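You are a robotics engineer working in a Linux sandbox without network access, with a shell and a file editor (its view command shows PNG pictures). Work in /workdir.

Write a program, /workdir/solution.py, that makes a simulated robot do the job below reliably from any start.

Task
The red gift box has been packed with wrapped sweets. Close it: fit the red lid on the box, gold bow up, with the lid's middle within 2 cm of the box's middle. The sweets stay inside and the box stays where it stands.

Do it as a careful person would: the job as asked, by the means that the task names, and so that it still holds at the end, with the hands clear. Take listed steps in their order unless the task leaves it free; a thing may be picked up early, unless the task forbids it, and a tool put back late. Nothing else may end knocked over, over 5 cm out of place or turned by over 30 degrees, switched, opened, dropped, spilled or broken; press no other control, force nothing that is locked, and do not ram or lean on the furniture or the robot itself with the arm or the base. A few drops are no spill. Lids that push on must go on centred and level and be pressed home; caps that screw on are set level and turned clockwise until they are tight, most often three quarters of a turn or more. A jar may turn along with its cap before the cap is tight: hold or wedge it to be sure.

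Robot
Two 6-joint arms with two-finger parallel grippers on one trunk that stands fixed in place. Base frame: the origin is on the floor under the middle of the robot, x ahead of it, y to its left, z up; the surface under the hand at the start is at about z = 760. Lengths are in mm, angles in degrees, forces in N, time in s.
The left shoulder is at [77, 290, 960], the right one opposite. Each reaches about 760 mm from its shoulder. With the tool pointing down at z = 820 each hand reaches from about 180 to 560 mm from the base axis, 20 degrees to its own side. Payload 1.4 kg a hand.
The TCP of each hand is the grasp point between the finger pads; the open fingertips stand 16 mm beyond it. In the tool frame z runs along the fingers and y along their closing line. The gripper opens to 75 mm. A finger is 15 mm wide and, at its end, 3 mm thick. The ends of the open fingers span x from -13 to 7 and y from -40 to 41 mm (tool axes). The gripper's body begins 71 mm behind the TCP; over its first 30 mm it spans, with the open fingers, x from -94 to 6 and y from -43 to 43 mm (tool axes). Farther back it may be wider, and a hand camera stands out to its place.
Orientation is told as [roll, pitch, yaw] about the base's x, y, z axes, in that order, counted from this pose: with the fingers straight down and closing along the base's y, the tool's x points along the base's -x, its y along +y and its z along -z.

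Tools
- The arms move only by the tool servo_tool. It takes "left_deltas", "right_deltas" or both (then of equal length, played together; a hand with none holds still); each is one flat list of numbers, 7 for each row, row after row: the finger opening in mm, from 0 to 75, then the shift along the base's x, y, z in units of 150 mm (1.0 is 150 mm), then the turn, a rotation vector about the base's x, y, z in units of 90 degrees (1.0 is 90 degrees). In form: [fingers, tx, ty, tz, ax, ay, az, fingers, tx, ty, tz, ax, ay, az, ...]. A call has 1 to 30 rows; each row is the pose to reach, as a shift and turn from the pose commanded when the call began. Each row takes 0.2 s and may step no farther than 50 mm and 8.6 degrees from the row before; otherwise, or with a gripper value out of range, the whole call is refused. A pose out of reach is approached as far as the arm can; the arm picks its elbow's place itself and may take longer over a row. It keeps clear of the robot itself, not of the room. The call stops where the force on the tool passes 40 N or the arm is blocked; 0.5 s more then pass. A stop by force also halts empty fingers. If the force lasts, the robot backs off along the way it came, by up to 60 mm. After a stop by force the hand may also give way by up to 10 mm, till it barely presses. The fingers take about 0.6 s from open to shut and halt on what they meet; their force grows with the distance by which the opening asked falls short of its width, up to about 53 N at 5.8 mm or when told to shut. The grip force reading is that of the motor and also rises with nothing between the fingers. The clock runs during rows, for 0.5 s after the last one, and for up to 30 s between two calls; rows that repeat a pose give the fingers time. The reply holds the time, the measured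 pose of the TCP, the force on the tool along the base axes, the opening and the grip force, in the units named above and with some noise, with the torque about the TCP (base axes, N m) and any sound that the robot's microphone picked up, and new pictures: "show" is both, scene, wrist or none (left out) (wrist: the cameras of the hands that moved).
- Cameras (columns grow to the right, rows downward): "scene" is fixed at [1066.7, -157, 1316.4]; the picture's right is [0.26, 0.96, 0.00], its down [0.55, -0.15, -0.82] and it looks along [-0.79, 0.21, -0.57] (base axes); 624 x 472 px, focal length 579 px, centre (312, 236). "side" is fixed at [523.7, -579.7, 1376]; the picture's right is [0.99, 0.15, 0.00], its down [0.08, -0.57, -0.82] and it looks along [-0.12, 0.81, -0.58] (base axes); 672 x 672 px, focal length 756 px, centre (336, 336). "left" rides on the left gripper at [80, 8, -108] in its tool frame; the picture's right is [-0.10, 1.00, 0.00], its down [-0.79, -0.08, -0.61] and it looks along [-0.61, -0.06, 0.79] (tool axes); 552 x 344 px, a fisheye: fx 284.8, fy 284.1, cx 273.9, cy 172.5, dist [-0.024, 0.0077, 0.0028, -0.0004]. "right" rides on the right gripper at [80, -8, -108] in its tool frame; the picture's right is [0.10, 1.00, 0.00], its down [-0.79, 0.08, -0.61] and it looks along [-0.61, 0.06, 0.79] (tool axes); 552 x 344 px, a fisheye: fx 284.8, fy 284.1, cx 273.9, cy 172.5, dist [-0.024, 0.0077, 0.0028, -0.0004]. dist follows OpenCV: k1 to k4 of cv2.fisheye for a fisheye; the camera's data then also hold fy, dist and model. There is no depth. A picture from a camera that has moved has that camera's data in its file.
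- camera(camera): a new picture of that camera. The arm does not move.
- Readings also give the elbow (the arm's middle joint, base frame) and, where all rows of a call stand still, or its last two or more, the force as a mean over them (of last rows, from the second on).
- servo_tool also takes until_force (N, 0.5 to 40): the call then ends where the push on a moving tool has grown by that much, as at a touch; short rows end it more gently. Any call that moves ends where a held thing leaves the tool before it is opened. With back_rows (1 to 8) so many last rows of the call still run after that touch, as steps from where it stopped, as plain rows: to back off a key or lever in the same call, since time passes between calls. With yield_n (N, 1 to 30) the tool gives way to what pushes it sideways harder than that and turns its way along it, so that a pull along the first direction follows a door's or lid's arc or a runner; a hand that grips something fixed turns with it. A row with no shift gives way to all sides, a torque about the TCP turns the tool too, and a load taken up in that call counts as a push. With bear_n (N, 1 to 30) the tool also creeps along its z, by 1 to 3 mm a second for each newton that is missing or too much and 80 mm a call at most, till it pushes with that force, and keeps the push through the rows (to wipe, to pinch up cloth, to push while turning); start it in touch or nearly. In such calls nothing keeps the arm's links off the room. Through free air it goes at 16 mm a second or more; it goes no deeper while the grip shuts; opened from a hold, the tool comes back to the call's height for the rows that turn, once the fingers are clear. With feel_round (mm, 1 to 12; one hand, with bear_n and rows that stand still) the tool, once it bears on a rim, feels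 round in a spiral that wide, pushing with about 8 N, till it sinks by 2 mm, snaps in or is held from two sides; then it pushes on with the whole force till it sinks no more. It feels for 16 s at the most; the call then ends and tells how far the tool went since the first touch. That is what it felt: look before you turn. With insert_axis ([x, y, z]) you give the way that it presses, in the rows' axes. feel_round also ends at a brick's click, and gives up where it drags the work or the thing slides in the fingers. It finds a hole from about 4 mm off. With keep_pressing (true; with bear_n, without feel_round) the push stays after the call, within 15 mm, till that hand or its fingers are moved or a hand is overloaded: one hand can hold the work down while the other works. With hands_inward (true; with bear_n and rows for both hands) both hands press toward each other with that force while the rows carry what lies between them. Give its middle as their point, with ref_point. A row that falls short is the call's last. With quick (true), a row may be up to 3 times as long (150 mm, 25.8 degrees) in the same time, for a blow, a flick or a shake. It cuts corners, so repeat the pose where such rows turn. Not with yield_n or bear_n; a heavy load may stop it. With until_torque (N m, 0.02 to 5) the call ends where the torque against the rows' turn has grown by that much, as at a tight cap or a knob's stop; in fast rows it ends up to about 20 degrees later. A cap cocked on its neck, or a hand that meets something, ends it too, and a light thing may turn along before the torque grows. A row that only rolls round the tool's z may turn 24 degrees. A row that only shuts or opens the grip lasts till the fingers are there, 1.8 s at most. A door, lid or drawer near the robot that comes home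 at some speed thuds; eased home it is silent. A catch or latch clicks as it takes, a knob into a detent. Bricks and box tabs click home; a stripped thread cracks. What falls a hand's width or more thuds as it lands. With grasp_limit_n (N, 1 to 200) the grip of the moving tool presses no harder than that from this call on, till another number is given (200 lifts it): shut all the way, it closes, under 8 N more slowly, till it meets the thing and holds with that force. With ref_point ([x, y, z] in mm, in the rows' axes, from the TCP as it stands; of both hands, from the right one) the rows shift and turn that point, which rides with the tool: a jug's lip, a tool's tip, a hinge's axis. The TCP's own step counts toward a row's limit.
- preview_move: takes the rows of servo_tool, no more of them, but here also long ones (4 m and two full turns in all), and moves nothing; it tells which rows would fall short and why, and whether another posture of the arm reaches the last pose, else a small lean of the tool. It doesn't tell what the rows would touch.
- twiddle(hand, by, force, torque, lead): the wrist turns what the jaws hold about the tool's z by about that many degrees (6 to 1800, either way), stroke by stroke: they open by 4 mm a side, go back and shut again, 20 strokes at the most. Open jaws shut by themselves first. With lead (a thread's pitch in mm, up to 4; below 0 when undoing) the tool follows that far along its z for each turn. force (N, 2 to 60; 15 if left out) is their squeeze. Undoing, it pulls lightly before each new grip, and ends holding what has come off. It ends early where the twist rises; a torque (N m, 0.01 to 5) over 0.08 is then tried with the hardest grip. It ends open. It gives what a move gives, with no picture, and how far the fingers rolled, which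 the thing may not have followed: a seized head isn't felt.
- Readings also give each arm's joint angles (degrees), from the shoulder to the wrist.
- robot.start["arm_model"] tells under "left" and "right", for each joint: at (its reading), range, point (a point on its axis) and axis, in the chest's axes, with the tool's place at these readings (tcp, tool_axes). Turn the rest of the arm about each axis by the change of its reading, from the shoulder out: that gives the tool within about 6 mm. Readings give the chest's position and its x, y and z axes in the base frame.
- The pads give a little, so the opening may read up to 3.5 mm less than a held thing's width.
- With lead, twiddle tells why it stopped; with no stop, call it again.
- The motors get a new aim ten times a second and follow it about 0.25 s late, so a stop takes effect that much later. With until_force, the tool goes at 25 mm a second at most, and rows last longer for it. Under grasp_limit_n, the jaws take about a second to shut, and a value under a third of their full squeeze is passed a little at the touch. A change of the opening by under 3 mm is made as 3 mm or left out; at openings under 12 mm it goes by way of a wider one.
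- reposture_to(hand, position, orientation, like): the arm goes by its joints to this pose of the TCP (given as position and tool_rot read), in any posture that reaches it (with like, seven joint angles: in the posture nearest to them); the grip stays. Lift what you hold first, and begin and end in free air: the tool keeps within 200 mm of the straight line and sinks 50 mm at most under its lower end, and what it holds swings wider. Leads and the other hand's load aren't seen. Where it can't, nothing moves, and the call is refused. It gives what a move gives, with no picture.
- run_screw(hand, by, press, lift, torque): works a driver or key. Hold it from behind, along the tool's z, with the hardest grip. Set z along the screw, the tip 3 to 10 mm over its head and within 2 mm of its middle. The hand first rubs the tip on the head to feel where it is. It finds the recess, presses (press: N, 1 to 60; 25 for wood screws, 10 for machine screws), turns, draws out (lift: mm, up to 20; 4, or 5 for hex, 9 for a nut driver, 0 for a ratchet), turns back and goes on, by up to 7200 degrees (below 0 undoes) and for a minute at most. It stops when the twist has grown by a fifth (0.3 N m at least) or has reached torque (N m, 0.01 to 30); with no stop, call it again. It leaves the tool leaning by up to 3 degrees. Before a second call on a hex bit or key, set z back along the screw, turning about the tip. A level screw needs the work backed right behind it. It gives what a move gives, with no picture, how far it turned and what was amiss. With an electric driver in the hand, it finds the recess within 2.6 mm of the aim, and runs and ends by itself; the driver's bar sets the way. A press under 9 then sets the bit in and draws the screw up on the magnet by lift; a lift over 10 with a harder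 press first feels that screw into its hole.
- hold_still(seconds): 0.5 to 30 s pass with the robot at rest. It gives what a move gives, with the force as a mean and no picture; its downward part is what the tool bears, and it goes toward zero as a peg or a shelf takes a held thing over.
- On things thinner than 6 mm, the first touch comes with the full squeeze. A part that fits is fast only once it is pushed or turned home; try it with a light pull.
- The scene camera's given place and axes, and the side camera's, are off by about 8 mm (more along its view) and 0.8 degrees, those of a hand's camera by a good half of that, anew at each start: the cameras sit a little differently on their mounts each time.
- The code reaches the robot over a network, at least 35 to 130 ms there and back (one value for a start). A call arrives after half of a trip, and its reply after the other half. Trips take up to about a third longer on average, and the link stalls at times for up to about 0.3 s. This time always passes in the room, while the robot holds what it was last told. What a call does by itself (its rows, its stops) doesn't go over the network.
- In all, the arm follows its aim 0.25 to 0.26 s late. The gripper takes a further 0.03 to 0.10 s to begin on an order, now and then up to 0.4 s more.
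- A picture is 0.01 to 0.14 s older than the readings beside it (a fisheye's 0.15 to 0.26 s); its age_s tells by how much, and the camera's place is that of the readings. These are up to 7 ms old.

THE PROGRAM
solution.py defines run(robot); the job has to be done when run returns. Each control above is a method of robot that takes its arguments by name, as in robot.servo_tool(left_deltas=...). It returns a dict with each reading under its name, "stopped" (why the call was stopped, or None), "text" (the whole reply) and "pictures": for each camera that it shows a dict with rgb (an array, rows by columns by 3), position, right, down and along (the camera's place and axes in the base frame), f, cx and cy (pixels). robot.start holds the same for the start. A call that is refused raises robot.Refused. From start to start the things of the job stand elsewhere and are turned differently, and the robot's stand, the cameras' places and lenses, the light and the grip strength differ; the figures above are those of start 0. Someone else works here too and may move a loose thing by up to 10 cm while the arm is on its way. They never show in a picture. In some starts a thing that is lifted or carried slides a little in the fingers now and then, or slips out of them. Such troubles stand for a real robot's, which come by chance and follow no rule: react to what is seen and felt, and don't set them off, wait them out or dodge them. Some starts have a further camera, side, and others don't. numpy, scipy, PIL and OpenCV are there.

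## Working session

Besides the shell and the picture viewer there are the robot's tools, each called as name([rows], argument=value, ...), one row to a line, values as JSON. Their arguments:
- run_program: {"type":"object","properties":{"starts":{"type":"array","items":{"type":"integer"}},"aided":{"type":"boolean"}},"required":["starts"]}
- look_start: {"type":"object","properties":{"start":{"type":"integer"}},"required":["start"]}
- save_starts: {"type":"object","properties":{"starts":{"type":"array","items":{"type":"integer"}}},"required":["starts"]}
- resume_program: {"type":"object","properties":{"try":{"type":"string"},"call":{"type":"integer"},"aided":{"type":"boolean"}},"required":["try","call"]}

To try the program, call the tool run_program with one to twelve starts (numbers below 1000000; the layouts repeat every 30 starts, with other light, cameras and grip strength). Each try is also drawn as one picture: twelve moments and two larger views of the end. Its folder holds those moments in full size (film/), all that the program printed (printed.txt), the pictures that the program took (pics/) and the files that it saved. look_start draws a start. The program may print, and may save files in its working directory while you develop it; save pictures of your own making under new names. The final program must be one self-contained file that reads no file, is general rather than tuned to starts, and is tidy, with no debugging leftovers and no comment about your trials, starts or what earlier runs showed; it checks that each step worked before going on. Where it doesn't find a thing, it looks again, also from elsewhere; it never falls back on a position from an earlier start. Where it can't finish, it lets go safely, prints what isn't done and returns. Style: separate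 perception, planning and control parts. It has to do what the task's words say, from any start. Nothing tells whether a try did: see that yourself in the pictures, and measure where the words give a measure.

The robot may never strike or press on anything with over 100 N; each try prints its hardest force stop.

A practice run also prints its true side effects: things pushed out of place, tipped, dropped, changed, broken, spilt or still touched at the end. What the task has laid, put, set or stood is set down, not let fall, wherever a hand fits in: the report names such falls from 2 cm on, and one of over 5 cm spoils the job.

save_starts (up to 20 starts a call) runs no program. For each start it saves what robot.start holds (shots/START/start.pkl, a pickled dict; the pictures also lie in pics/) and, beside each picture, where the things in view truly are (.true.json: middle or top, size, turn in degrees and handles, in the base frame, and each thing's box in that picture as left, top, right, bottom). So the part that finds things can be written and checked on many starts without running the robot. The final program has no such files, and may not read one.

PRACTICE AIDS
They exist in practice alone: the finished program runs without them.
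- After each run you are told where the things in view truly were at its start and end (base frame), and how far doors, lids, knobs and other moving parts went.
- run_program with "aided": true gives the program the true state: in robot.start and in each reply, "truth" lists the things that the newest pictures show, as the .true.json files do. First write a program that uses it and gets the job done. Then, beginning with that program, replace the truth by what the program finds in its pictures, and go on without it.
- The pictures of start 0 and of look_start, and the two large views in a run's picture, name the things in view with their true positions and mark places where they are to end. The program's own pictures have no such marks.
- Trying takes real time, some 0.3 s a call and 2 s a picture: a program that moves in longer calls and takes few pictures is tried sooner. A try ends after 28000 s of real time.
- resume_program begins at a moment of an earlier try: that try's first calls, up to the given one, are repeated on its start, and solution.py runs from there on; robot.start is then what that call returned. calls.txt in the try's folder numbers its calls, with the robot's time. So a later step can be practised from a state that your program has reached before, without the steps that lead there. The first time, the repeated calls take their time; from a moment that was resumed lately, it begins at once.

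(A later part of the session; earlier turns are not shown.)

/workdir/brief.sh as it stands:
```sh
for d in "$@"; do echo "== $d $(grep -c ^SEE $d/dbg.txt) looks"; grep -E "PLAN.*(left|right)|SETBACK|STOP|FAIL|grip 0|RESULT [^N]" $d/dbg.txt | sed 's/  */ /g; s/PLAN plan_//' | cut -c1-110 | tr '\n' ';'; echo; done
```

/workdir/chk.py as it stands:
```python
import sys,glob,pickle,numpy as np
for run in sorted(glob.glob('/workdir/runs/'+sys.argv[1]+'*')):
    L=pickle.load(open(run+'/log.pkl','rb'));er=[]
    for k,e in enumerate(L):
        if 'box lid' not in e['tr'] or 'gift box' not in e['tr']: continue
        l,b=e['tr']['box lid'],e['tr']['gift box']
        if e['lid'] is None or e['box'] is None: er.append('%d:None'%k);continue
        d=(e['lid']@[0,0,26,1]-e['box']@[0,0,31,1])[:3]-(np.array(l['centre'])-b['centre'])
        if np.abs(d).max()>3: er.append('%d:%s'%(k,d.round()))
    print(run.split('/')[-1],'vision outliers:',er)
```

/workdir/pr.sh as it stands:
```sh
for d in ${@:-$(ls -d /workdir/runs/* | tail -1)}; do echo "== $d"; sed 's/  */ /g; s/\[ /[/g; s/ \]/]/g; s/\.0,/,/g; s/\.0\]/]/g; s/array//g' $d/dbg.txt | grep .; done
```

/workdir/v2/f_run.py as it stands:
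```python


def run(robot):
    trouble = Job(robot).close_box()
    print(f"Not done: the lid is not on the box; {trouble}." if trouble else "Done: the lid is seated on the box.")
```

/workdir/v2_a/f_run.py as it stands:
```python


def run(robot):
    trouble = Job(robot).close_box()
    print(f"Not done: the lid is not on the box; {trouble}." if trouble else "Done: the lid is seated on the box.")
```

run_program(starts=[87,61,70,71,73,74], aided=true)

```text
start 87: the program ran to its end; ended at 98 s after 70 calls; force stops 0; side effects: none; picture: runs/018_start87/film.png
truly, at the start (base frame, mm): box lid middle [685.0, 13.0, 786.0], turned 139.0 degrees; gift box middle [490.0, -50.0, 791.0], turned -90.0 degrees; wrapped sweet middle [451.0, -35.0, 772.0], turned -90.0 degrees; wrapped sweet middle [477.0, -65.0, 772.0], turned -90.0 degrees; wrapped sweet middle [503.0, -35.0, 772.0], turned -90.0 degrees; wrapped sweet middle [529.0, -65.0, 772.0], turned -90.0 degrees
truly, at the end (base frame, mm): box lid middle [493.0, -53.0, 822.0], turned 90.0 degrees; gift box middle [493.0, -53.0, 791.0], turned -90.0 degrees; wrapped sweet middle [454.0, -38.0, 772.0], turned -90.0 degrees; wrapped sweet middle [481.0, -68.0, 772.0], turned -90.0 degrees; wrapped sweet middle [506.0, -38.0, 772.0], turned -90.0 degrees; wrapped sweet middle [532.0, -68.0, 772.0], turned -90.0 degrees; glue gun switch middle [756.0, -301.0, 782.0], turned to 12.0 degrees (shut -12.0, open 12.0); hot glue stick middle [797.0, -307.0, 834.0], turned 11.0 degrees; glitter bauble middle [799.0, -213.0, 775.0], turned 41.0 degrees; glue gun trigger middle [814.0, -304.0, 788.0], turned to -0.0 degrees (shut 0.0, open 20.0); glue gun middle [808.0, -305.0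, 800.0], turned 11.0 degrees; wooden star middle [822.0, -194.0, 765.0], turned -170.0 degrees; glue gun cord middle [746.0, -537.0, 766.0]; frosted craft berry middle [838.0, -139.0, 768.0], turned -104.0 degrees; glue gun stand middle [869.0, -293.0, 767.0], turned to -0.0 degrees (shut 55.0, open 0.0); frosted craft berry middle [859.0, -173.0, 768.0], turned -29.0 degrees
truly, parts that move: right table drawer slides from 0 (shut) to 320 (open) mm: 0 at the start, 0 to 0 on the way, 0 at the end; glue gun trigger turns from 0 (shut) to 20 (open) degrees: -0 at the start, -0 to -0 on the way, -0 at the end; glue gun switch turns from -12 (shut) to 12 (open) degrees: 12 at the start, 12 to 12 on the way, 12 at the end; glue gun stand turns from 55 (shut) to 0 (open) degrees: -0 at the start, -0 to -0 on the way, -0 at the end
RESULT None part 0.56

start 61: the program ran to its end; ended at 87 s after 67 calls; force stops 0; side effects: none; picture: runs/018_start61/film.png
truly, at the start (base frame, mm): box lid middle [613.0, 67.0, 786.0], turned 62.0 degrees; gift box middle [440.0, 0.0, 791.0], turned -90.0 degrees; wrapped sweet middle [401.0, 15.0, 772.0], turned -90.0 degrees; wrapped sweet middle [453.0, 15.0, 772.0], turned -90.0 degrees; wrapped sweet middle [427.0, -15.0, 772.0], turned -90.0 degrees; wrapped sweet middle [479.0, -15.0, 772.0], turned -90.0 degrees
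truly, at the end (base frame, mm): box lid middle [438.0, -3.0, 822.0], turned 88.0 degrees; gift box middle [438.0, -2.0, 791.0], turned -91.0 degrees; wrapped sweet middle [425.0, -17.0, 772.0], turned -91.0 degrees; wrapped sweet middle [399.0, 14.0, 772.0], turned -91.0 degrees; wrapped sweet middle [451.0, 13.0, 772.0], turned -91.0 degrees; gold fir sprig middle [813.0, 69.0, 834.0], turned -138.0 degrees
truly, parts that move: right table drawer slides from 0 (shut) to 320 (open) mm: 0 at the start, 0 to 0 on the way, 0 at the end; left table drawer slides from 0 (shut) to 320 (open) mm: 0 at the start, 0 to 0 on the way, 0 at the end
RESULT None part 0.59

start 70: the program ran to its end; ended at 132 s after 85 calls; force stops 0; side effects: none; picture: runs/018_start70/film.png
truly, at the start (base frame, mm): box lid middle [616.0, -14.0, 786.0], turned 24.0 degrees; gift box middle [440.0, -50.0, 791.0], turned -90.0 degrees; wrapped sweet middle [401.0, -35.0, 772.0], turned -90.0 degrees; wrapped sweet middle [427.0, -65.0, 772.0], turned -90.0 degrees; wrapped sweet middle [479.0, -65.0, 772.0], turned -90.0 degrees; wrapped sweet middle [453.0, -35.0, 772.0], turned -90.0 degrees; hot glue stick middle [747.0, -307.0, 834.0], turned 11.0 degrees; right table drawer middle [538.0, -440.0, 670.0], slid to 0.0 (shut 0.0, open 320.0); glitter bauble middle [749.0, -213.0, 775.0], turned 41.0 degrees; left table drawer middle [538.0, 340.0, 670.0], slid to 0.0 (shut 0.0, open 320.0); glue gun middle [758.0, -305.0, 800.0], turned 11.0 degrees
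truly, at the end (base frame, mm): box lid middle [433.0, -38.0, 822.0], turned 81.0 degrees; gift box middle [432.0, -37.0, 791.0], turned -100.0 degrees; wrapped sweet middle [427.0, -57.0, 772.0], turned -96.0 degrees; wrapped sweet middle [475.0, -61.0, 772.0], turned -101.0 degrees; wrapped sweet middle [453.0, -30.0, 772.0], turned -96.0 degrees; left table drawer middle [538.0, 340.0, 670.0], slid to 0.0 (shut 0.0, open 320.0); glue gun switch middle [706.0, -301.0, 782.0], turned to 12.0 degrees (shut -12.0, open 12.0); right table drawer middle [538.0, -440.0, 670.0], slid to 0.0 (shut 0.0, open 320.0); glitter bauble middle [749.0, -213.0, 775.0], turned 41.0 degrees; glue gun trigger middle [764.0, -304.0, 788.0], turned to -0.0 degrees (shut 0.0, open 20.0); glue gun middle [758.0, -305.0, 800.0], turned 11.0 degrees; wooden star middle [772.0, -194.0, 765.0], turned -170.0 degrees; glue gun cord middle [696.0, -537.0, 766.0]; frosted craft berry middle [788.0, -139.0, 768.0], turned -104.0 degrees; frosted craft berry middle [809.0, -173.0, 768.0], turned -29.0 degrees; glue gun stand middle [819.0, -293.0, 767.0], turned to -0.0 degrees (shut 55.0, open 0.0)
truly, parts that move: right table drawer slides from 0 (shut) to 320 (open) mm: 0 at the start, 0 to 0 on the way, 0 at the end; left table drawer slides from 0 (shut) to 320 (open) mm: 0 at the start, 0 to 0 on the way, 0 at the end; glue gun stand turns from 55 (shut) to 0 (open) degrees: -0 at the start, -0 to -0 on the way, -0 at the end; glue gun switch turns from -12 (shut) to 12 (open) degrees: 12 at the start, 12 to 12 on the way, 12 at the end; glue gun trigger turns from 0 (shut) to 20 (open) degrees: -0 at the start, -0 to -0 on the way, -0 at the end
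RESULT None part 0.37

start 71: the program ran to its end; ended at 120 s after 86 calls; force stops 0; side effects: none; picture: runs/018_start71/film.png
truly, at the start (base frame, mm): box lid middle [560.0, 72.0, 786.0], turned -139.0 degrees; gift box middle [390.0, 0.0, 791.0], turned -90.0 degrees; wrapped sweet middle [377.0, -15.0, 772.0], turned -90.0 degrees; wrapped sweet middle [351.0, 15.0, 772.0], turned -90.0 degrees; wrapped sweet middle [403.0, 15.0, 772.0], turned -90.0 degrees; wrapped sweet middle [429.0, -15.0, 772.0], turned -90.0 degrees
truly, at the end (base frame, mm): box lid middle [393.0, -1.0, 822.0], turned 180.0 degrees; gift box middle [393.0, -3.0, 791.0], turned -90.0 degrees; wrapped sweet middle [379.0, -18.0, 772.0], turned -90.0 degrees; wrapped sweet middle [354.0, 12.0, 772.0], turned -90.0 degrees; wrapped sweet middle [432.0, -18.0, 772.0], turned -90.0 degrees; wrapped sweet middle [406.0, 12.0, 772.0], turned -90.0 degrees; glue gun switch middle [656.0, -251.0, 782.0], turned to 12.0 degrees (shut -12.0, open 12.0); hot glue stick middle [697.0, -257.0, 834.0], turned 11.0 degrees; glitter bauble middle [699.0, -163.0, 775.0], turned 41.0 degrees; glue gun feed collar middle [721.0, -252.0, 822.0], slid to -0.0 (shut 0.0, open 4.0); glue gun trigger middle [714.0, -254.0, 788.0], turned to -0.0 degrees (shut 0.0, open 20.0); glue gun middle [708.0, -255.0, 800.0], turned 11.0 degrees; wooden star middle [722.0, -144.0, 765.0], turned -170.0 degrees; glue gun cord middle [646.0, -487.0, 766.0]; frosted craft berry middle [738.0, -89.0, 768.0], turned -104.0 degrees; frosted craft berry middle [759.0, -123.0, 768.0], turned -29.0 degrees
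truly, parts that move: glue gun switch turns from -12 (shut) to 12 (open) degrees: 12 at the start, 12 to 12 on the way, 12 at the end; glue gun feed collar slides from 0 (shut) to 4 (open) mm: -0 at the start, -0 to -0 on the way, -0 at the end; glue gun trigger turns from 0 (shut) to 20 (open) degrees: -0 at the start, -0 to -0 on the way, -0 at the end; glue gun stand turns from 55 (shut) to 0 (open) degrees: -0 at the start, -0 to -0 on the way, -0 at the end
RESULT None part 0.67

start 73: the program ran to its end; ended at 112 s after 83 calls; force stops 0; side effects: none; picture: runs/018_start73/film.png
truly, at the start (base frame, mm): box lid middle [578.0, 127.0, 786.0], turned 11.0 degrees; gift box middle [390.0, 50.0, 791.0], turned -90.0 degrees; wrapped sweet middle [377.0, 35.0, 772.0], turned -90.0 degrees; wrapped sweet middle [351.0, 65.0, 772.0], turned -90.0 degrees; wrapped sweet middle [403.0, 65.0, 772.0], turned -90.0 degrees; wrapped sweet middle [429.0, 35.0, 772.0], turned -90.0 degrees; glue gun switch middle [656.0, -201.0, 782.0], turned to 12.0 degrees (shut -12.0, open 12.0)
truly, at the end (base frame, mm): box lid middle [394.0, 48.0, 822.0], turned 0.0 degrees; gift box middle [393.0, 47.0, 791.0], turned -90.0 degrees; wrapped sweet middle [354.0, 62.0, 772.0], turned -90.0 degrees; wrapped sweet middle [380.0, 32.0, 772.0], turned -90.0 degrees; wrapped sweet middle [406.0, 62.0, 772.0], turned -90.0 degrees; wrapped sweet middle [432.0, 32.0, 772.0], turned -90.0 degrees; glue gun switch middle [656.0, -201.0, 782.0], turned to 12.0 degrees (shut -12.0, open 12.0); hot glue stick middle [697.0, -207.0, 834.0], turned 11.0 degrees; glitter bauble middle [699.0, -113.0, 775.0], turned 41.0 degrees; glue gun feed collar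 middle [721.0, -202.0, 822.0], slid to -0.0 (shut 0.0, open 4.0); glue gun trigger middle [714.0, -204.0, 788.0], turned to -0.0 degrees (shut 0.0, open 20.0); glue gun middle [708.0, -205.0, 800.0], turned 11.0 degrees; wooden star middle [722.0, -94.0, 765.0], turned -170.0 degrees; glue gun cord middle [646.0, -437.0, 766.0]; frosted craft berry middle [738.0, -39.0, 768.0], turned -104.0 degrees; glue gun stand middle [769.0, -193.0, 767.0], turned to -0.0 degrees (shut 55.0, open 0.0)
truly, parts that move: glue gun switch turns from -12 (shut) to 12 (open) degrees: 12 at the start, 12 to 12 on the way, 12 at the end; glue gun feed collar slides from 0 (shut) to 4 (open) mm: -0 at the start, -0 to -0 on the way, -0 at the end; glue gun trigger turns from 0 (shut) to 20 (open) degrees: -0 at the start, -0 to -0 on the way, -0 at the end; glue gun stand turns from 55 (shut) to 0 (open) degrees: -0 at the start, -0 to -0 on the way, -0 at the end
RESULT None part 0.54

start 74: the program ran to its end; ended at 89 s after 67 calls; force stops 0; side effects: none; picture: runs/018_start74/film.png
truly, at the start (base frame, mm): box lid middle [643.0, 105.0, 786.0], turned -39.0 degrees; gift box middle [440.0, 50.0, 791.0], turned -90.0 degrees; wrapped sweet middle [401.0, 65.0, 772.0], turned -90.0 degrees; wrapped sweet middle [427.0, 35.0, 772.0], turned -90.0 degrees; wrapped sweet middle [453.0, 65.0, 772.0], turned -90.0 degrees; wrapped sweet middle [479.0, 35.0, 772.0], turned -90.0 degrees
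truly, at the end (base frame, mm): box lid middle [444.0, 46.0, 822.0], turned 0.0 degrees; gift box middle [443.0, 46.0, 791.0], turned -90.0 degrees; wrapped sweet middle [404.0, 62.0, 772.0], turned -90.0 degrees; wrapped sweet middle [456.0, 61.0, 772.0], turned -90.0 degrees; wrapped sweet middle [430.0, 32.0, 772.0], turned -90.0 degrees; wrapped sweet middle [482.0, 31.0, 772.0], turned -90.0 degrees; glue gun switch middle [706.0, -201.0, 782.0], turned to 12.0 degrees (shut -12.0, open 12.0); hot glue stick middle [747.0, -207.0, 834.0], turned 11.0 degrees; glitter bauble middle [749.0, -113.0, 775.0], turned 41.0 degrees; glue gun trigger middle [764.0, -204.0, 788.0], turned to -0.0 degrees (shut 0.0, open 20.0); glue gun middle [758.0, -205.0, 800.0], turned 11.0 degrees; wooden star middle [772.0, -94.0, 765.0], turned -170.0 degrees; glue gun cord middle [696.0, -437.0, 766.0]; frosted craft berry middle [788.0, -39.0, 768.0], turned -104.0 degrees; glue gun stand middle [819.0, -193.0, 767.0], turned to -0.0 degrees (shut 55.0, open 0.0); gold fir sprig middle [813.0, 119.0, 834.0], turned -138.0 degrees
truly, parts that move: right table drawer slides from 0 (shut) to 320 (open) mm: 0 at the start, 0 to 0 on the way, 0 at the end; glue gun switch turns from -12 (shut) to 12 (open) degrees: 12 at the start, 12 to 12 on the way, 12 at the end; glue gun trigger turns from 0 (shut) to 20 (open) degrees: -0 at the start, -0 to -0 on the way, -0 at the end; glue gun stand turns from 55 (shut) to 0 (open) degrees: -0 at the start, -0 to -0 on the way, -0 at the end
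RESULT None part 0.43
```

```bash
cd /workdir && sh brief.sh runs/018_*; for d in runs/018_*; do grep -A7 DROP $d/dbg.txt | grep SEE | cut -c1-90; done; python3 chk.py 018
```

```text
== runs/018_start61 12 looks
pinch left tilt 50 skew 45 back 5 ; grip 0 17.0 31.4; grip 0 0.0 30.6;SETBACK the lid slipped out of the fingers;pinch left tilt 55 skew 0 back 6 ; grip 0 17.0 31.4;
== runs/018_start70 15 looks
pinch right tilt 50 skew 45 back 5 ; grip 0 17.2 30.2; grip 0 0.0 31.0;SETBACK the lid slipped out of the fingers;pinch right tilt 62 skew -27 back 9 ; grip 0 0.0 19.9;SETBACK the fingers missed the bow;pinch right tilt 40 skew 0 back 4 ; grip 0 17.2 32.3;
== runs/018_start71 15 looks
pinch left tilt 30 skew -30 back 3 ;SETBACK the lid or the box was moved;pinch left tilt 30 skew -15 back 3 ; grip 0 17.2 31.9; grip 0 0.0 17.2;SETBACK the lid slipped out of the fingers;pinch left tilt 30 skew 0 back 3 ; grip 0 17.2 31.5;
== runs/018_start73 15 looks
pinch left tilt 25 skew 0 back 3 ;SETBACK the lid or the box was moved;pinch left tilt 25 skew 0 back 3 ; grip 0 17.0 31.2; grip 0 0.0 42.4;SETBACK the lid slipped out of the fingers;pinch left tilt 50 skew 0 back 5 ; grip 0 16.8 31.9;
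== runs/018_start74 12 looks
pinch left tilt 45 skew 0 back 5 ; grip 0 16.8 30.8; grip 0 0.0 44.0;SETBACK the lid slipped out of the fingers;pinch left tilt 55 skew 0 back 6 ; grip 0 16.5 33.6;
== runs/018_start87 12 looks
pinch left tilt 55 skew 0 back 28 ; grip 0 16.9 30.5; grip 0 0.2 0.1;SETBACK the lid slipped out of the fingers;pinch left tilt 61 skew 6 back 7 ; grip 0 17.6 27.3;
SEE 4 box 436 6 y-0.5 lid-box 83.3 18.3 33.4 y20.3 t30.7 TRUE 96 24 30 y21 t31 | sc 104/10
SEE 4 box 440 -50 y0.1 lid-box 117.2 9.2 32.2 y-6.4 t29.9 TRUE 131 7 29 y-6 t30 | sc 102/1
SEE 7 box 389 7 y-0.2 lid-box 59.8 61.7 39.6 y9.9 t27.8 TRUE 69 71 37 y10 t28 | sc 116/117
SEE 7 box 388 53 y-0.1 lid-box 85.3 10.5 34.6 y13.8 t32.6 TRUE 100 14 31 y14 t33 | sc 115/
SEE 4 box 440 45 y0.1 lid-box 105.7 34.4 37.5 y-24.7 t26.6 TRUE 118 35 35 y-25 t27 | sc 11
SEE 4 box 491 -54 y0.1 lid-box 84.0 26.3 31.4 y23.4 t29.3 TRUE 97 33 29 y23 t30 | sc 107/1
018_start61 vision outliers: []
018_start70 vision outliers: []
018_start71 vision outliers: []
018_start73 vision outliers: []
018_start74 vision outliers: []
018_start87 vision outliers: []
```

```bash
cd /workdir && sh pr.sh runs/018_start70 | cut -c1-125 | sed -n 19,36p
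```

```text
SEE 4 box 440 -50 y0.1 lid-box 117.2 9.2 32.2 y-6.4 t29.9 TRUE 131 7 29 y-6 t30 | sc 102/108 74/89 le 66/67 84/103 ri 51/53 7
PLAN plan_pinch right tilt 62 skew -27 back 9 
 mv r [175 231 -27 24 4 -19] miss [2.5 1.8 3.7] 1.1 F [-7 -2 0] w 43.7 
SEE 5 box 441 -50 y0.2 lid-box 117.1 9.1 32.3 y-6.5 t30.0 TRUE 131 7 29 y-6 t30 | sc 82/87 47/59 le 66/67 82/100 ri 45/47 0/1
 mv r [-3 2 -49 0 0 0] miss [-1.5 -0.3 -1.] 0.5 F [0 0 1] w 43.7 
SEE 6 box 440 -50 y0.0 lid-box 117.1 9.2 32.4 y-6.4 t29.9 TRUE 131 7 29 y-6 t30 | sc 70/76 47/56 le 65/66 79/101 ri 37/39 3/1
 mv r [-12 -1 -21 -1 0 0] miss [-0.9 -0.1 -0.4] 0.3 F [11 2 -1] w 43.7 
 grip 0 0.0 19.9
SETBACK the fingers missed the bow
 mv r [0 0 84 0 0 0] miss [1.7 0.2 -1.] 0.2 F [7 0 -1] w 0.0 
 mv r [-156 -236 11 -24 -4 18] miss [1.1 -0.1 3.8] 0.6 F [3 0 1] w 74.9 
SEE 7 box 433 -40 y-8.7 lid-box 142.5 -3.0 -0.4 y-13.7 t0.1 TRUE 143 -2 0 y-13 t0 | sc 114/114 112/132 le 79/84 70/100 ri 99/
PLAN plan_pinch right tilt 40 skew 0 back 4 
 mv r [153 238 -58 10 -2 -17] miss [-0.5 0.1 -1.4] 0.4 F [-6 -3 1] w 44.1 
SEE 8 box 433 -40 y-8.8 lid-box 142.5 -3.1 -0.3 y-13.6 t0.1 TRUE 143 -2 0 y-13 t0 | sc 112/114 62/93 le 78/84 68/100 ri 69/79
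 mv r [-1 1 -43 1 0 1] miss [-1.2 -1.6 -4.2] 0.8 F [-4 -1 1] w 44.1 
SEE 9 box 433 -40 y-8.6 lid-box 142.6 -3.1 -0.2 y-13.8 t0.1 TRUE 143 -2 0 y-13 t0 | sc 98/103 64/75 le 79/84 64/98 ri 71/91 3
 mv r [2 0 -24 0 -1 0] miss [-0.9 -0.2 -0.3] 0.4 F [0 0 1] w 44.1 
```

```bash
cd /workdir && cat mk.sh && sh mk.sh f_run.py && wc solution.py && awk 'length>120' solution.py | wc -l && sed -n 1,420p solution.py
```

```text
cd /workdir/v2; cat a_head.py b_see.py c_plan.py d_arm.py e_job.py "$@" > ../solution.py
 1107  6848 54332 solution.py
0
"""Closes the gift box: one hand carries the lid by its bow while the other lends its camera.

Perception fits models of the lid and the box to the edges in all pictures at once. Planning chooses
the hand, the pinch and a corner-first way onto the box. Control moves the soft arms, and the job
looks after every step to see whether it worked. Lengths are in mm and angles in degrees; poses are
4 x 4 matrices in the base frame unless said otherwise.
"""
from collections import namedtuple
from itertools import product

import cv2
import numpy as np
from scipy.spatial.transform import Rotation

TABLE_Z = 760.0
LID_HALF, LID_HEIGHT, LID_DEPTH = 64.5, 30.0, 26.0
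BOX_HALF, BOX_HEIGHT, BOX_WALL = 60.3, 62.0, 1.5
RIBBON_HALF, RIBBON_THICKNESS = 9.0, 0.4
BOW_HALF_LENGTH, BOW_HALF_WIDTH, BOW_HEIGHT = 46.0, 8.0, 22.0


# ---------------------------------------------------------------- geometry

X, Y, Z = np.eye(3)
FINGERS_DOWN = np.diag([-1.0, 1.0, -1.0])
inverse = np.linalg.inv


def length(v):
    return np.linalg.norm(v, axis=-1)


def unit(v):
    return v / np.maximum(length(v)[..., None], 1e-9)


def dot(a, b):
    return np.sum(a * b, axis=-1)


def turn(degrees):
    """Rotation matrix (or matrices) of a rotation vector."""
    return Rotation.from_rotvec(degrees, degrees=True).as_matrix()


def pose(position=(0, 0, 0), rotation=np.eye(3)):
    result = np.eye(4)
    result[:3, :3], result[:3, 3] = rotation, position
    return result


def place(frame, points):
    return points @ frame[:3, :3].T + frame[:3, 3]


def offset(goal, origin):
    """Shift and turn, in base axes, that take origin to goal."""
    spin = Rotation.from_matrix(goal[:3, :3] @ origin[:3, :3].T).as_rotvec(degrees=True)
    return np.r_[goal[:3, 3] - origin[:3, 3], spin]


def moved(frame, step):
    """The frame shifted by step[:3] and turned about its own origin by step[3:]."""
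    step = np.r_[step, np.zeros(6 - len(step))]
    return pose(frame[:3, 3] + step[:3], turn(step[3:]) @ frame[:3, :3])


def near(a, b, shift, spin):
    way = offset(a, b)
    return length(way[:3]) <= shift and length(way[3:]) <= spin


def subdivide(start, goals, shift, spin):
    """Poses on straight lines from start through the goals, at most shift and spin apart."""
    poses = []
    for goal in goals:
        way = offset(goal, start)
        count = int(np.ceil(max(length(way[:3]) / shift, length(way[3:]) / spin, 1)))
        poses += [moved(start, way * (k + 1) / count) for k in range(count)]
        start = goal
    return poses


def heading(frame):
    return np.degrees(np.arctan2(frame[1, 0], frame[0, 0]))


def slope(frame):
    return np.degrees(np.arccos(np.clip(frame[2, 2], -1, 1)))


def levelled(frame, z):
    return pose([*frame[:2, 3], z], turn(heading(frame) * Z))


# ---------------------------------------------------------------- perception

RED, GOLD, PLAIN, AROUND = range(4)            # what a patch of a shape should look like
OUTLINE, PAINTED, RIM = range(3)               # kinds of edge
EDGE_BIAS = 0.35                               # pixels by which blur makes red areas look smaller
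SIDES = [(X, Y), (Y, -X), (-X, -Y), (-Y, X)]   # outward normal and direction of each wall
SURE, LIKELY, POOR = 0.75, 0.5, 0.25           # shares of a thing's edges that a picture bears out

# How far off a pose may be: along, then about, the base axes.
FIXED_CAMERA = (6, 6, 6, 0.6, 0.6, 0.6)
HAND_CAMERA = (8, 8, 8, 2.5, 2.5, 2.5)
KNOWN = (1, 1, 1, 0.1, 0.1, 0.1)
ON_TABLE = (50, 50, 0.3, 0.1, 0.1, 30)
ANYHOW = (20, 20, 20, 10, 10, 10)
IN_THE_HAND = (15, 15, 15, 8, 8, 8)

# Outline of a fingertip as its hand's camera sees it: tool x, y outward from the pad, tool z.
FINGER_OUTLINE = np.array([(-24.3, 0, -8), (-5.6, 0, 16), (6.1, 0, 16), (6.1, 2.8, 16), (7.1, 7, -12),
                           (8.1, 13.4, -30)])


class Shape:
    """A square, ribboned thing as sample points. Its origin is the middle of its foot; a bow lies along x."""

    def __init__(self, half, height, top_radius, corner_radius, is_open):
        self.half, self.height = half, height
        self.blocks = [(np.array([-half, -half, 0]), np.array([half, half, height]))]
        edges, patches = [], []
        along = np.linspace(-half + 7, half - 7, 22)
        along = along[np.abs(along) > RIBBON_HALF + 2]
        up = np.arange(5, height - 4, 4.0)
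        for out, run in SIDES:
            wall, ribboned = half * out, abs(out[1]) > 0
            edges += [(wall + s * run + is_open * Z, run, out, -Z, OUTLINE, 0.5) for s in along]
            edges += [(wall + s * run + height * Z, run, out, Z, RIM if is_open else OUTLINE, top_radius)
                      for s in along]
            edges += [(wall + half * run + z * Z, Z, out, run, OUTLINE, corner_radius) for z in up]
            for s in np.array([-0.85, -0.45, 0.45, 0.85]) * half:
                patches += [(wall + s * run + z * height * Z, out, out, RED) for z in (0.25, 0.75)]
                patches += [(wall + s * run + 5 * (out - Z), out, -Z, AROUND)]
                if is_open:
                    patches += [(wall + s * run + z * height * Z, -out, -out, PLAIN) for z in (0.7, 0.9)]
                    patches += [(wall + s * run + height * Z + 5 * (Z - out), out, out, PLAIN)]
                else:
                    patches += [(wall + s * run + height * Z + 5 * (out + Z), out, Z, AROUND)]
                    patches += [(wall - 8 * out + s * run + height * Z, Z, Z, RED)]
            for z in (0.25, 0.75):
                patches += [(wall + half * run + z * height * Z + 5 * (out + run), out, run, AROUND)]
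                patches += [(wall + z * height * Z, out, out, GOLD if ribboned else RED)]
            if ribboned:
                edges += [(wall + RIBBON_THICKNESS * out + k * RIBBON_HALF * run + z * Z, Z, out, -k * run, PAINTED, 0)
                          for z in up for k in (-1, 1)]
        if not is_open:
            top, bow = height * Z, np.array([BOW_HALF_LENGTH, BOW_HALF_WIDTH, 0])
            self.blocks.append((top - bow, top + bow + BOW_HEIGHT * Z))
            edges += [(top + RIBBON_THICKNESS * Z + k * RIBBON_HALF * X + s * Y, Y, Z, -k * X, PAINTED, 0)
                      for s in along for k in (-1, 1)]
            patches += [(top + s * Y, Z, Z, GOLD) for s in (-55, -40, -25, 25, 40, 55)]
            patches += [(top + s * X + 0.75 * BOW_HEIGHT * Z, Z, Z, GOLD) for s in (-35, -22, 0, 22, 35)]
            patches += [(top + 30 * (out + run), Z, Z, RED) for out, run in SIDES]
        self.edges = [np.array(column) for column in zip(*edges)]
        self.patches = [np.array(column) for column in zip(*patches)]


LID = Shape(LID_HALF, LID_HEIGHT, 2.5, 6.0, is_open=False)
BOX = Shape(BOX_HALF, BOX_HEIGHT, 0.0, 1.2, is_open=True)


class Estimate:
    """A pose to be fitted, tied to its prior by sigma."""

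    def __init__(self, prior, sigma):
        self.prior, self.pose, self.sigma = prior, prior, np.array(sigma, float)


class Thing(Estimate):
    """The lid or the box, with how many of its edge points each camera bears out, and of how many."""

    def __init__(self, shape, prior, sigma):
        super().__init__(prior, sigma)
        self.shape, self.support = shape, {}

    @property
    def evidence(self):
        """The edge points borne out, less half of those missed."""
        return sum(hits - 0.5 * (expected - hits) for hits, expected in self.support.values())

    def share(self, camera):
        hits, expected = self.support.get(camera, (0, 0))
        return hits / max(expected, 35)

    @property
    def certainty(self):
        return max(map(self.share, self.support), default=0)

    @property
    def is_beyond_doubt(self):
        """Whether one camera is sure of it, and all of them taken together are too."""
        hits, expected = np.sum(list(self.support.values()), axis=0)
        return self.certainty > SURE and hits > SURE * expected

    def is_sunk_in(self, other):
        """Whether this is the lid with its top down inside the box, where it cannot be."""
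        top = place(inverse(other.pose) @ self.pose, LID_HEIGHT * Z)
        return self.shape is LID and np.abs(top[:2]).max() < BOX_HALF and top[2] < BOX_HEIGHT - 6

    def hides(self, points, eye, margin):
        """Which of the points this thing, grown by margin, hides from the eye."""
        local = inverse(self.pose)
        start = place(local, points)
        ray = place(local, eye) - start
        ray = np.where(np.abs(ray) < 1e-6, 1e-6, ray)
        hidden = np.zeros(points.shape[:-1], bool)
        for (low, high), grow in zip(self.shape.blocks, (margin, 1.5)):
            a, b = (low - grow - start) / ray, (high + grow - start) / ray
            hidden |= np.maximum(np.minimum(a, b).max(-1), 0) < np.minimum(np.maximum(a, b).min(-1), 1)
        return hidden


class View(Estimate):
    """One picture, with the place of its camera as an estimate; spheres stand for the arms that may block it."""

    def __init__(self, name, picture, sigma, spheres=()):
        axes = np.column_stack([picture[key] for key in ("right", "down", "along")])
        self.told = pose(picture["position"], Rotation.from_matrix(axes).as_matrix())
        super().__init__(self.told, sigma)
        self.name, self.picture = name, picture
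        r, g, b = cv2.GaussianBlur(picture["rgb"].astype(np.float32), (0, 0), 0.6).transpose(2, 0, 1)
        self.size = np.array(r.shape[::-1])
        self.contrast = r - g
        self.redness = (r - g) / (r + g + 10)
        red = np.clip((self.redness - 0.22) / 0.12, 0, 1)
        gold = np.clip(((g - b) / (g + b + 10) - 0.17) / 0.1, 0, 1) * (1 - red)
        self.looks = np.stack([red, gold, 1 - red - gold, 1 - red])
        self.blocked = np.zeros(r.shape, np.uint8)
        for centre, radius in spheres:
            pixel, distance = self.project(centre), length(centre - self.pose[:3, 3])
            if distance > radius and self.contains(pixel, -200):
                cv2.circle(self.blocked, pixel.astype(int), int(picture["f"] * np.arcsin(radius / distance)), 1, -1)

    def project(self, points):
        """Pixels of points in the base frame; those behind the camera fall outside the picture."""
        lens = self.picture
        local = (points - self.pose[:3, 3]) @ self.pose[:3, :3]
        flat = local[..., :2] / np.maximum(local[..., 2:], 1e-3)
        if lens.get("model") == "fisheye":
            angle = np.arctan(length(flat))[..., None]
            flat = unit(flat) * angle * np.polyval(np.r_[lens["dist"][::-1], 1], angle ** 2)
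        return flat * [lens["f"], lens.get("fy", lens["f"])] + [lens["cx"] - 0.5, lens["cy"] - 0.5]

    def contains(self, pixels, border=0):
        return np.all((pixels >= border) & (pixels <= self.size - 1 - border), axis=-1)

    def likeness(self, shape, positions, rotations, others):
        """For many poses at once, from 0 to 1: how well the colours match the shape there."""
        points, first, second, kinds = shape.patches
        eye = self.pose[:3, 3]
        eyes = np.einsum("hi,hij->hj", eye - positions, rotations)
        faces = [eyes @ normals.T > dot(points, normals) for normals in (first, second)]
        facing = np.where(kinds == AROUND, faces[0] != faces[1], faces[0])
        world = points @ rotations.transpose(0, 2, 1) + positions[:, None]
        pixels = self.project(world)
        known = self.contains(pixels)
        for other in others:
            known &= ~other.hides(world + (kinds == AROUND)[:, None] * (world - eye), eye, 1.0)
        u, v = np.clip(np.rint(pixels), 0, self.size - 1).astype(int).transpose(2, 0, 1)
        weights = facing * np.where(kinds == GOLD, 1.5, 1.0) * np.where(known, 1.0, 0.5)
        return dot(np.where(known, self.looks[kinds, v, u], 0.6), weights) / np.maximum(weights.sum(1), 1)

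    def edge_points(self, thing, others):
        """Edge points of a thing that face the camera: places, tangents, ways out of the red, which are thin
        lines, and which may not show, for an arm in the way or for glare on a face seen at a slant."""
        eye = self.pose[:3, 3]
        points, tangents, first, second, kinds, radii = thing.shape.edges
        sight = unit(place(inverse(thing.pose), eye) - points)
        facing, facing_too = dot(first, sight), dot(second, sight)
        across = unit(np.cross(tangents, sight))
        across *= np.sign(dot(across, np.where((kinds == OUTLINE)[:, None], first + second, second)))[:, None]
        outline = (kinds == OUTLINE) & ((facing > 0) != (facing_too > 0))
        near_rim, far_rim = (kinds == RIM) & (facing > 0.12), (kinds == RIM) & (facing < 0)
        painted = (kinds == PAINTED) & (facing > 0.2)
        world = place(thing.pose, points + (outline * radii)[:, None] * (across - first - second)
                      - (near_rim + 0.5 * far_rim)[:, None] * BOX_WALL * first)
        keep = (outline | painted | near_rim | far_rim) & self.contains(self.project(world), 4)
        keep &= ~thing.hides(world, eye, -5.0)
        for other in others:
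            keep &= ~other.hides(world, eye, 1.5)
        axes, (u, v) = thing.pose[:3, :3].T, self.project(world[keep]).astype(int).T
        slanted = (np.where(outline, np.maximum(facing, facing_too), facing) < 0.35) & (kinds != RIM)
        doubtful = slanted[keep] | (self.blocked[v, u] > 0)
        return world[keep], tangents[keep] @ axes, across[keep] @ axes, far_rim[keep], doubtful

    def find_edges(self, thing, others, reach):
        """Looks across each edge point for the true edge, up to reach pixels away, and notes the support.

        For those found, gives the points, the gradient of their pixel across the edge, and its distance."""
        points, tangents, outward, thin, doubtful = self.edge_points(thing, others)
        thing.support[self.name] = (0, 0)
        if not len(points):
            return points, points, np.zeros(0)
        pixels = self.project(points)
        slopes = np.stack([self.project(points + 0.1 * axis) - pixels for axis in (X, Y, Z)], -1) / 0.1
        run = unit(np.einsum("nij,nj->ni", slopes, tangents))
        normal = run[:, ::-1] * [1, -1]
        gradient = np.einsum("ni,nij->nj", normal, slopes)
        sign = np.sign(dot(gradient, outward))[:, None]
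        normal, gradient = normal * sign, gradient * sign

        steps = np.arange(-reach - 2, reach + 2.1, 0.5)
        grid = (pixels[:, None, None] + steps[:, None] * normal[:, None, None]
                + np.array([-1, 0, 1])[:, None, None] * run[:, None, None]).astype(np.float32)
        contrast, redness = (cv2.remap(image, grid.reshape(len(points), -1, 2), None, cv2.INTER_CUBIC,
                                       borderMode=cv2.BORDER_REPLICATE).reshape(grid.shape[:3]).mean(1)
                             for image in (self.contrast, self.redness))
        step = contrast[:, 2:-6] - contrast[:, 6:-2]
        step *= (redness[:, :-8] > 0.22) & (redness[:, 8:] < 0.7 * redness[:, :-8])
        line = contrast[:, 4:-4] - 0.5 * (contrast[:, :-8] + contrast[:, 8:])
        line *= np.abs(contrast[:, :-8] - contrast[:, 8:]) < line
        strength = np.where(thin[:, None], 2 * line, step)
        steps = steps[4:-4]
        best = steps[np.argmax(strength * (1 - 0.4 * (steps / reach) ** 2), axis=1)]
        window = np.abs(steps - best[:, None]) <= 1.5
        peak = np.where(window, strength, 0).max(1)
        mass = np.maximum(strength - 0.5 * peak[:, None], 0) * window
        distance = mass @ steps / np.maximum(mass.sum(1), 1e-6) + np.where(thin, 0, EDGE_BIAS)
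        found = (peak > 12) & (np.abs(best) < reach)

        for other in others:    # red in front of red shows no edge
            doubtful |= other.hides(2 * points - self.pose[:3, 3], self.pose[:3, 3], 0.0)
        thing.support[self.name] = (int(np.sum(found & (np.abs(distance) < 1))), int(np.sum(found | ~doubtful)))
        return points[found], gradient[found], distance[found]


def fit(things, views, bystanders=()):
    """Adjusts the poses of things and cameras together until the shapes' edges lie on the pictures' edges."""
    unknowns = things + views
    for reach in (8, 6, 4, 4, 3, 3, 3):
        rows, misses = [], []
        for (i, thing), (j, view) in product(enumerate(things), enumerate(views, len(things))):
            others = [other for other in (*things, *bystanders) if other is not thing]
            points, gradient, distance = view.find_edges(thing, others, reach)
            row = np.zeros((len(points), len(unknowns), 6))
            for k, sign in ((i, 1), (j, -1)):
                lever = np.radians(points - unknowns[k].pose[:3, 3])
                row[:, k] = sign * np.c_[gradient, np.cross(lever, gradient)]
            rows.append(row.reshape(-1, 6 * len(unknowns)))
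            misses.append(distance)
        rows, misses = np.vstack(rows), np.concatenate(misses)
        stiffness = np.concatenate([u.sigma for u in unknowns]) ** -2
        pull = np.concatenate([offset(u.prior, u.pose) for u in unknowns])
        change = np.zeros(len(pull))
        for scale in np.geomspace(reach / 2, max(0.5, reach / 6), 4):
            weighted = rows.T / (1 + ((misses - rows @ change) / scale) ** 2)
            change = np.linalg.solve(weighted @ rows + np.diag(stiffness), weighted @ misses + stiffness * pull)
        for unknown, step in zip(unknowns, change.reshape(-1, 6)):
            unknown.pose = moved(unknown.pose, step)


def search(shape, views, others, positions, rotations, spread):
    """The two poses of a shape whose colours match best, refined from the guesses by random steps."""
    random = np.random.default_rng(0)

    def rate(positions, rotations):
        parts = np.array_split(np.arange(len(positions)), len(positions) // 2000 + 1)
        return np.concatenate([sum(view.likeness(shape, positions[k], rotations[k], others) ** 4 for view in views)
                               for k in parts])

    scores = rate(positions, rotations)
    for count, shrink in ((60, 1.0), (30, 0.7), (15, 0.5), (8, 0.35), (8, 0.2), (4, 0.1)):
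        best = np.argsort(-scores)[:count]
        steps = random.normal(size=(len(best), 60, 6)) * np.multiply(spread, shrink)
        steps[:, 0] = 0
        positions = (positions[best, None] + steps[..., :3]).reshape(-1, 3)
        rotations = turn(steps.reshape(-1, 6)[:, 3:]) @ np.repeat(rotations[best], 60, axis=0)
        scores = rate(positions, rotations)
        best = scores.reshape(-1, 60).argmax(1) + 60 * np.arange(len(best))
        positions, rotations, scores = positions[best], rotations[best], scores[best]
    return [pose(positions[k], rotations[k]) for k in np.argsort(-scores)[:2]]


def search_nearby(shape, views, others, expected, sigma):
    spread = np.minimum(sigma, 6) * (np.array(sigma) > 1)
    steps = np.random.default_rng(0).normal(size=(500, 6)) * 2 * spread
    return search(shape, views, others, expected[:3, 3] + steps[:, :3], turn(steps[:, 3:]) @ expected[:3, :3], spread)


def search_table(shape, view, others):
    """Searches for a shape that stands flat on the table where there is room for it, one place after another."""
    spots = np.mgrid[200:950:12, -500:500:12, TABLE_Z:TABLE_Z + 1].reshape(3, -1).T
    for other in others:
        if other.pose[2, 3] < TABLE_Z + 5:
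            spots = spots[length(spots - other.pose[:3, 3]) > 1.8 * BOX_HALF]
    pixels = view.project(spots + 0.5 * shape.height * Z)
    u, v = np.clip(pixels, 0, view.size - 1).astype(int).T
    red_nearby = cv2.blur(view.looks[RED], (61, 61))[v, u] * view.contains(pixels, -30)
    spots = spots[np.argsort(-red_nearby)[:900]]
    rotations = turn(np.arange(0, 180, 12)[:, None] * Z)
    for _ in range(3):
        found = search(shape, [view], others, np.repeat(spots, len(rotations), axis=0),
                       np.tile(rotations, (len(spots), 1, 1)), (6, 6, 0, 0, 0, 6))
        yield from found
        spots = spots[length(spots - found[0][:3, 3]) > 60]


def search_at_box(views, box, count=12000):
    """Searches for a lid that lies on the box or leans against it."""
    random = np.random.default_rng(0)
    away = turn(random.uniform(0, 360, (count, 1)) * Z)[:, :, 0]
    distance = random.uniform(0, 150, (count, 1))
    lean = random.uniform(0, 1, (count, 1)) * np.interp(distance, (0, 60), (15, 55))
    rotations = turn(lean * np.cross(Z, away)) @ turn(random.uniform(0, 180, (count, 1)) * Z)
    on_table = LID_HALF * np.abs(rotations[:, 2, :2]).sum(1, keepdims=True)
    on_rim = BOX_HEIGHT + (BOX_HALF - distance) * np.tan(np.radians(lean))
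    height = np.maximum(on_table, on_rim - random.uniform(0, LID_DEPTH + 5, (count, 1)))
    return search(LID, views, [box], box.pose[:3, 3] + distance * away + height * Z, rotations, (6, 6, 6, 5, 5, 6))


def guesses(expected, views, others):
    """Poses at which a thing might be, each with its sigma, the likeliest first."""
    shape, sigma = expected.shape, expected.sigma
    if expected.pose is not None:
        yield expected.pose, sigma
        yield search_nearby(shape, views, others, expected.pose, sigma)[0], sigma
    if tuple(sigma) == IN_THE_HAND:
        return
```

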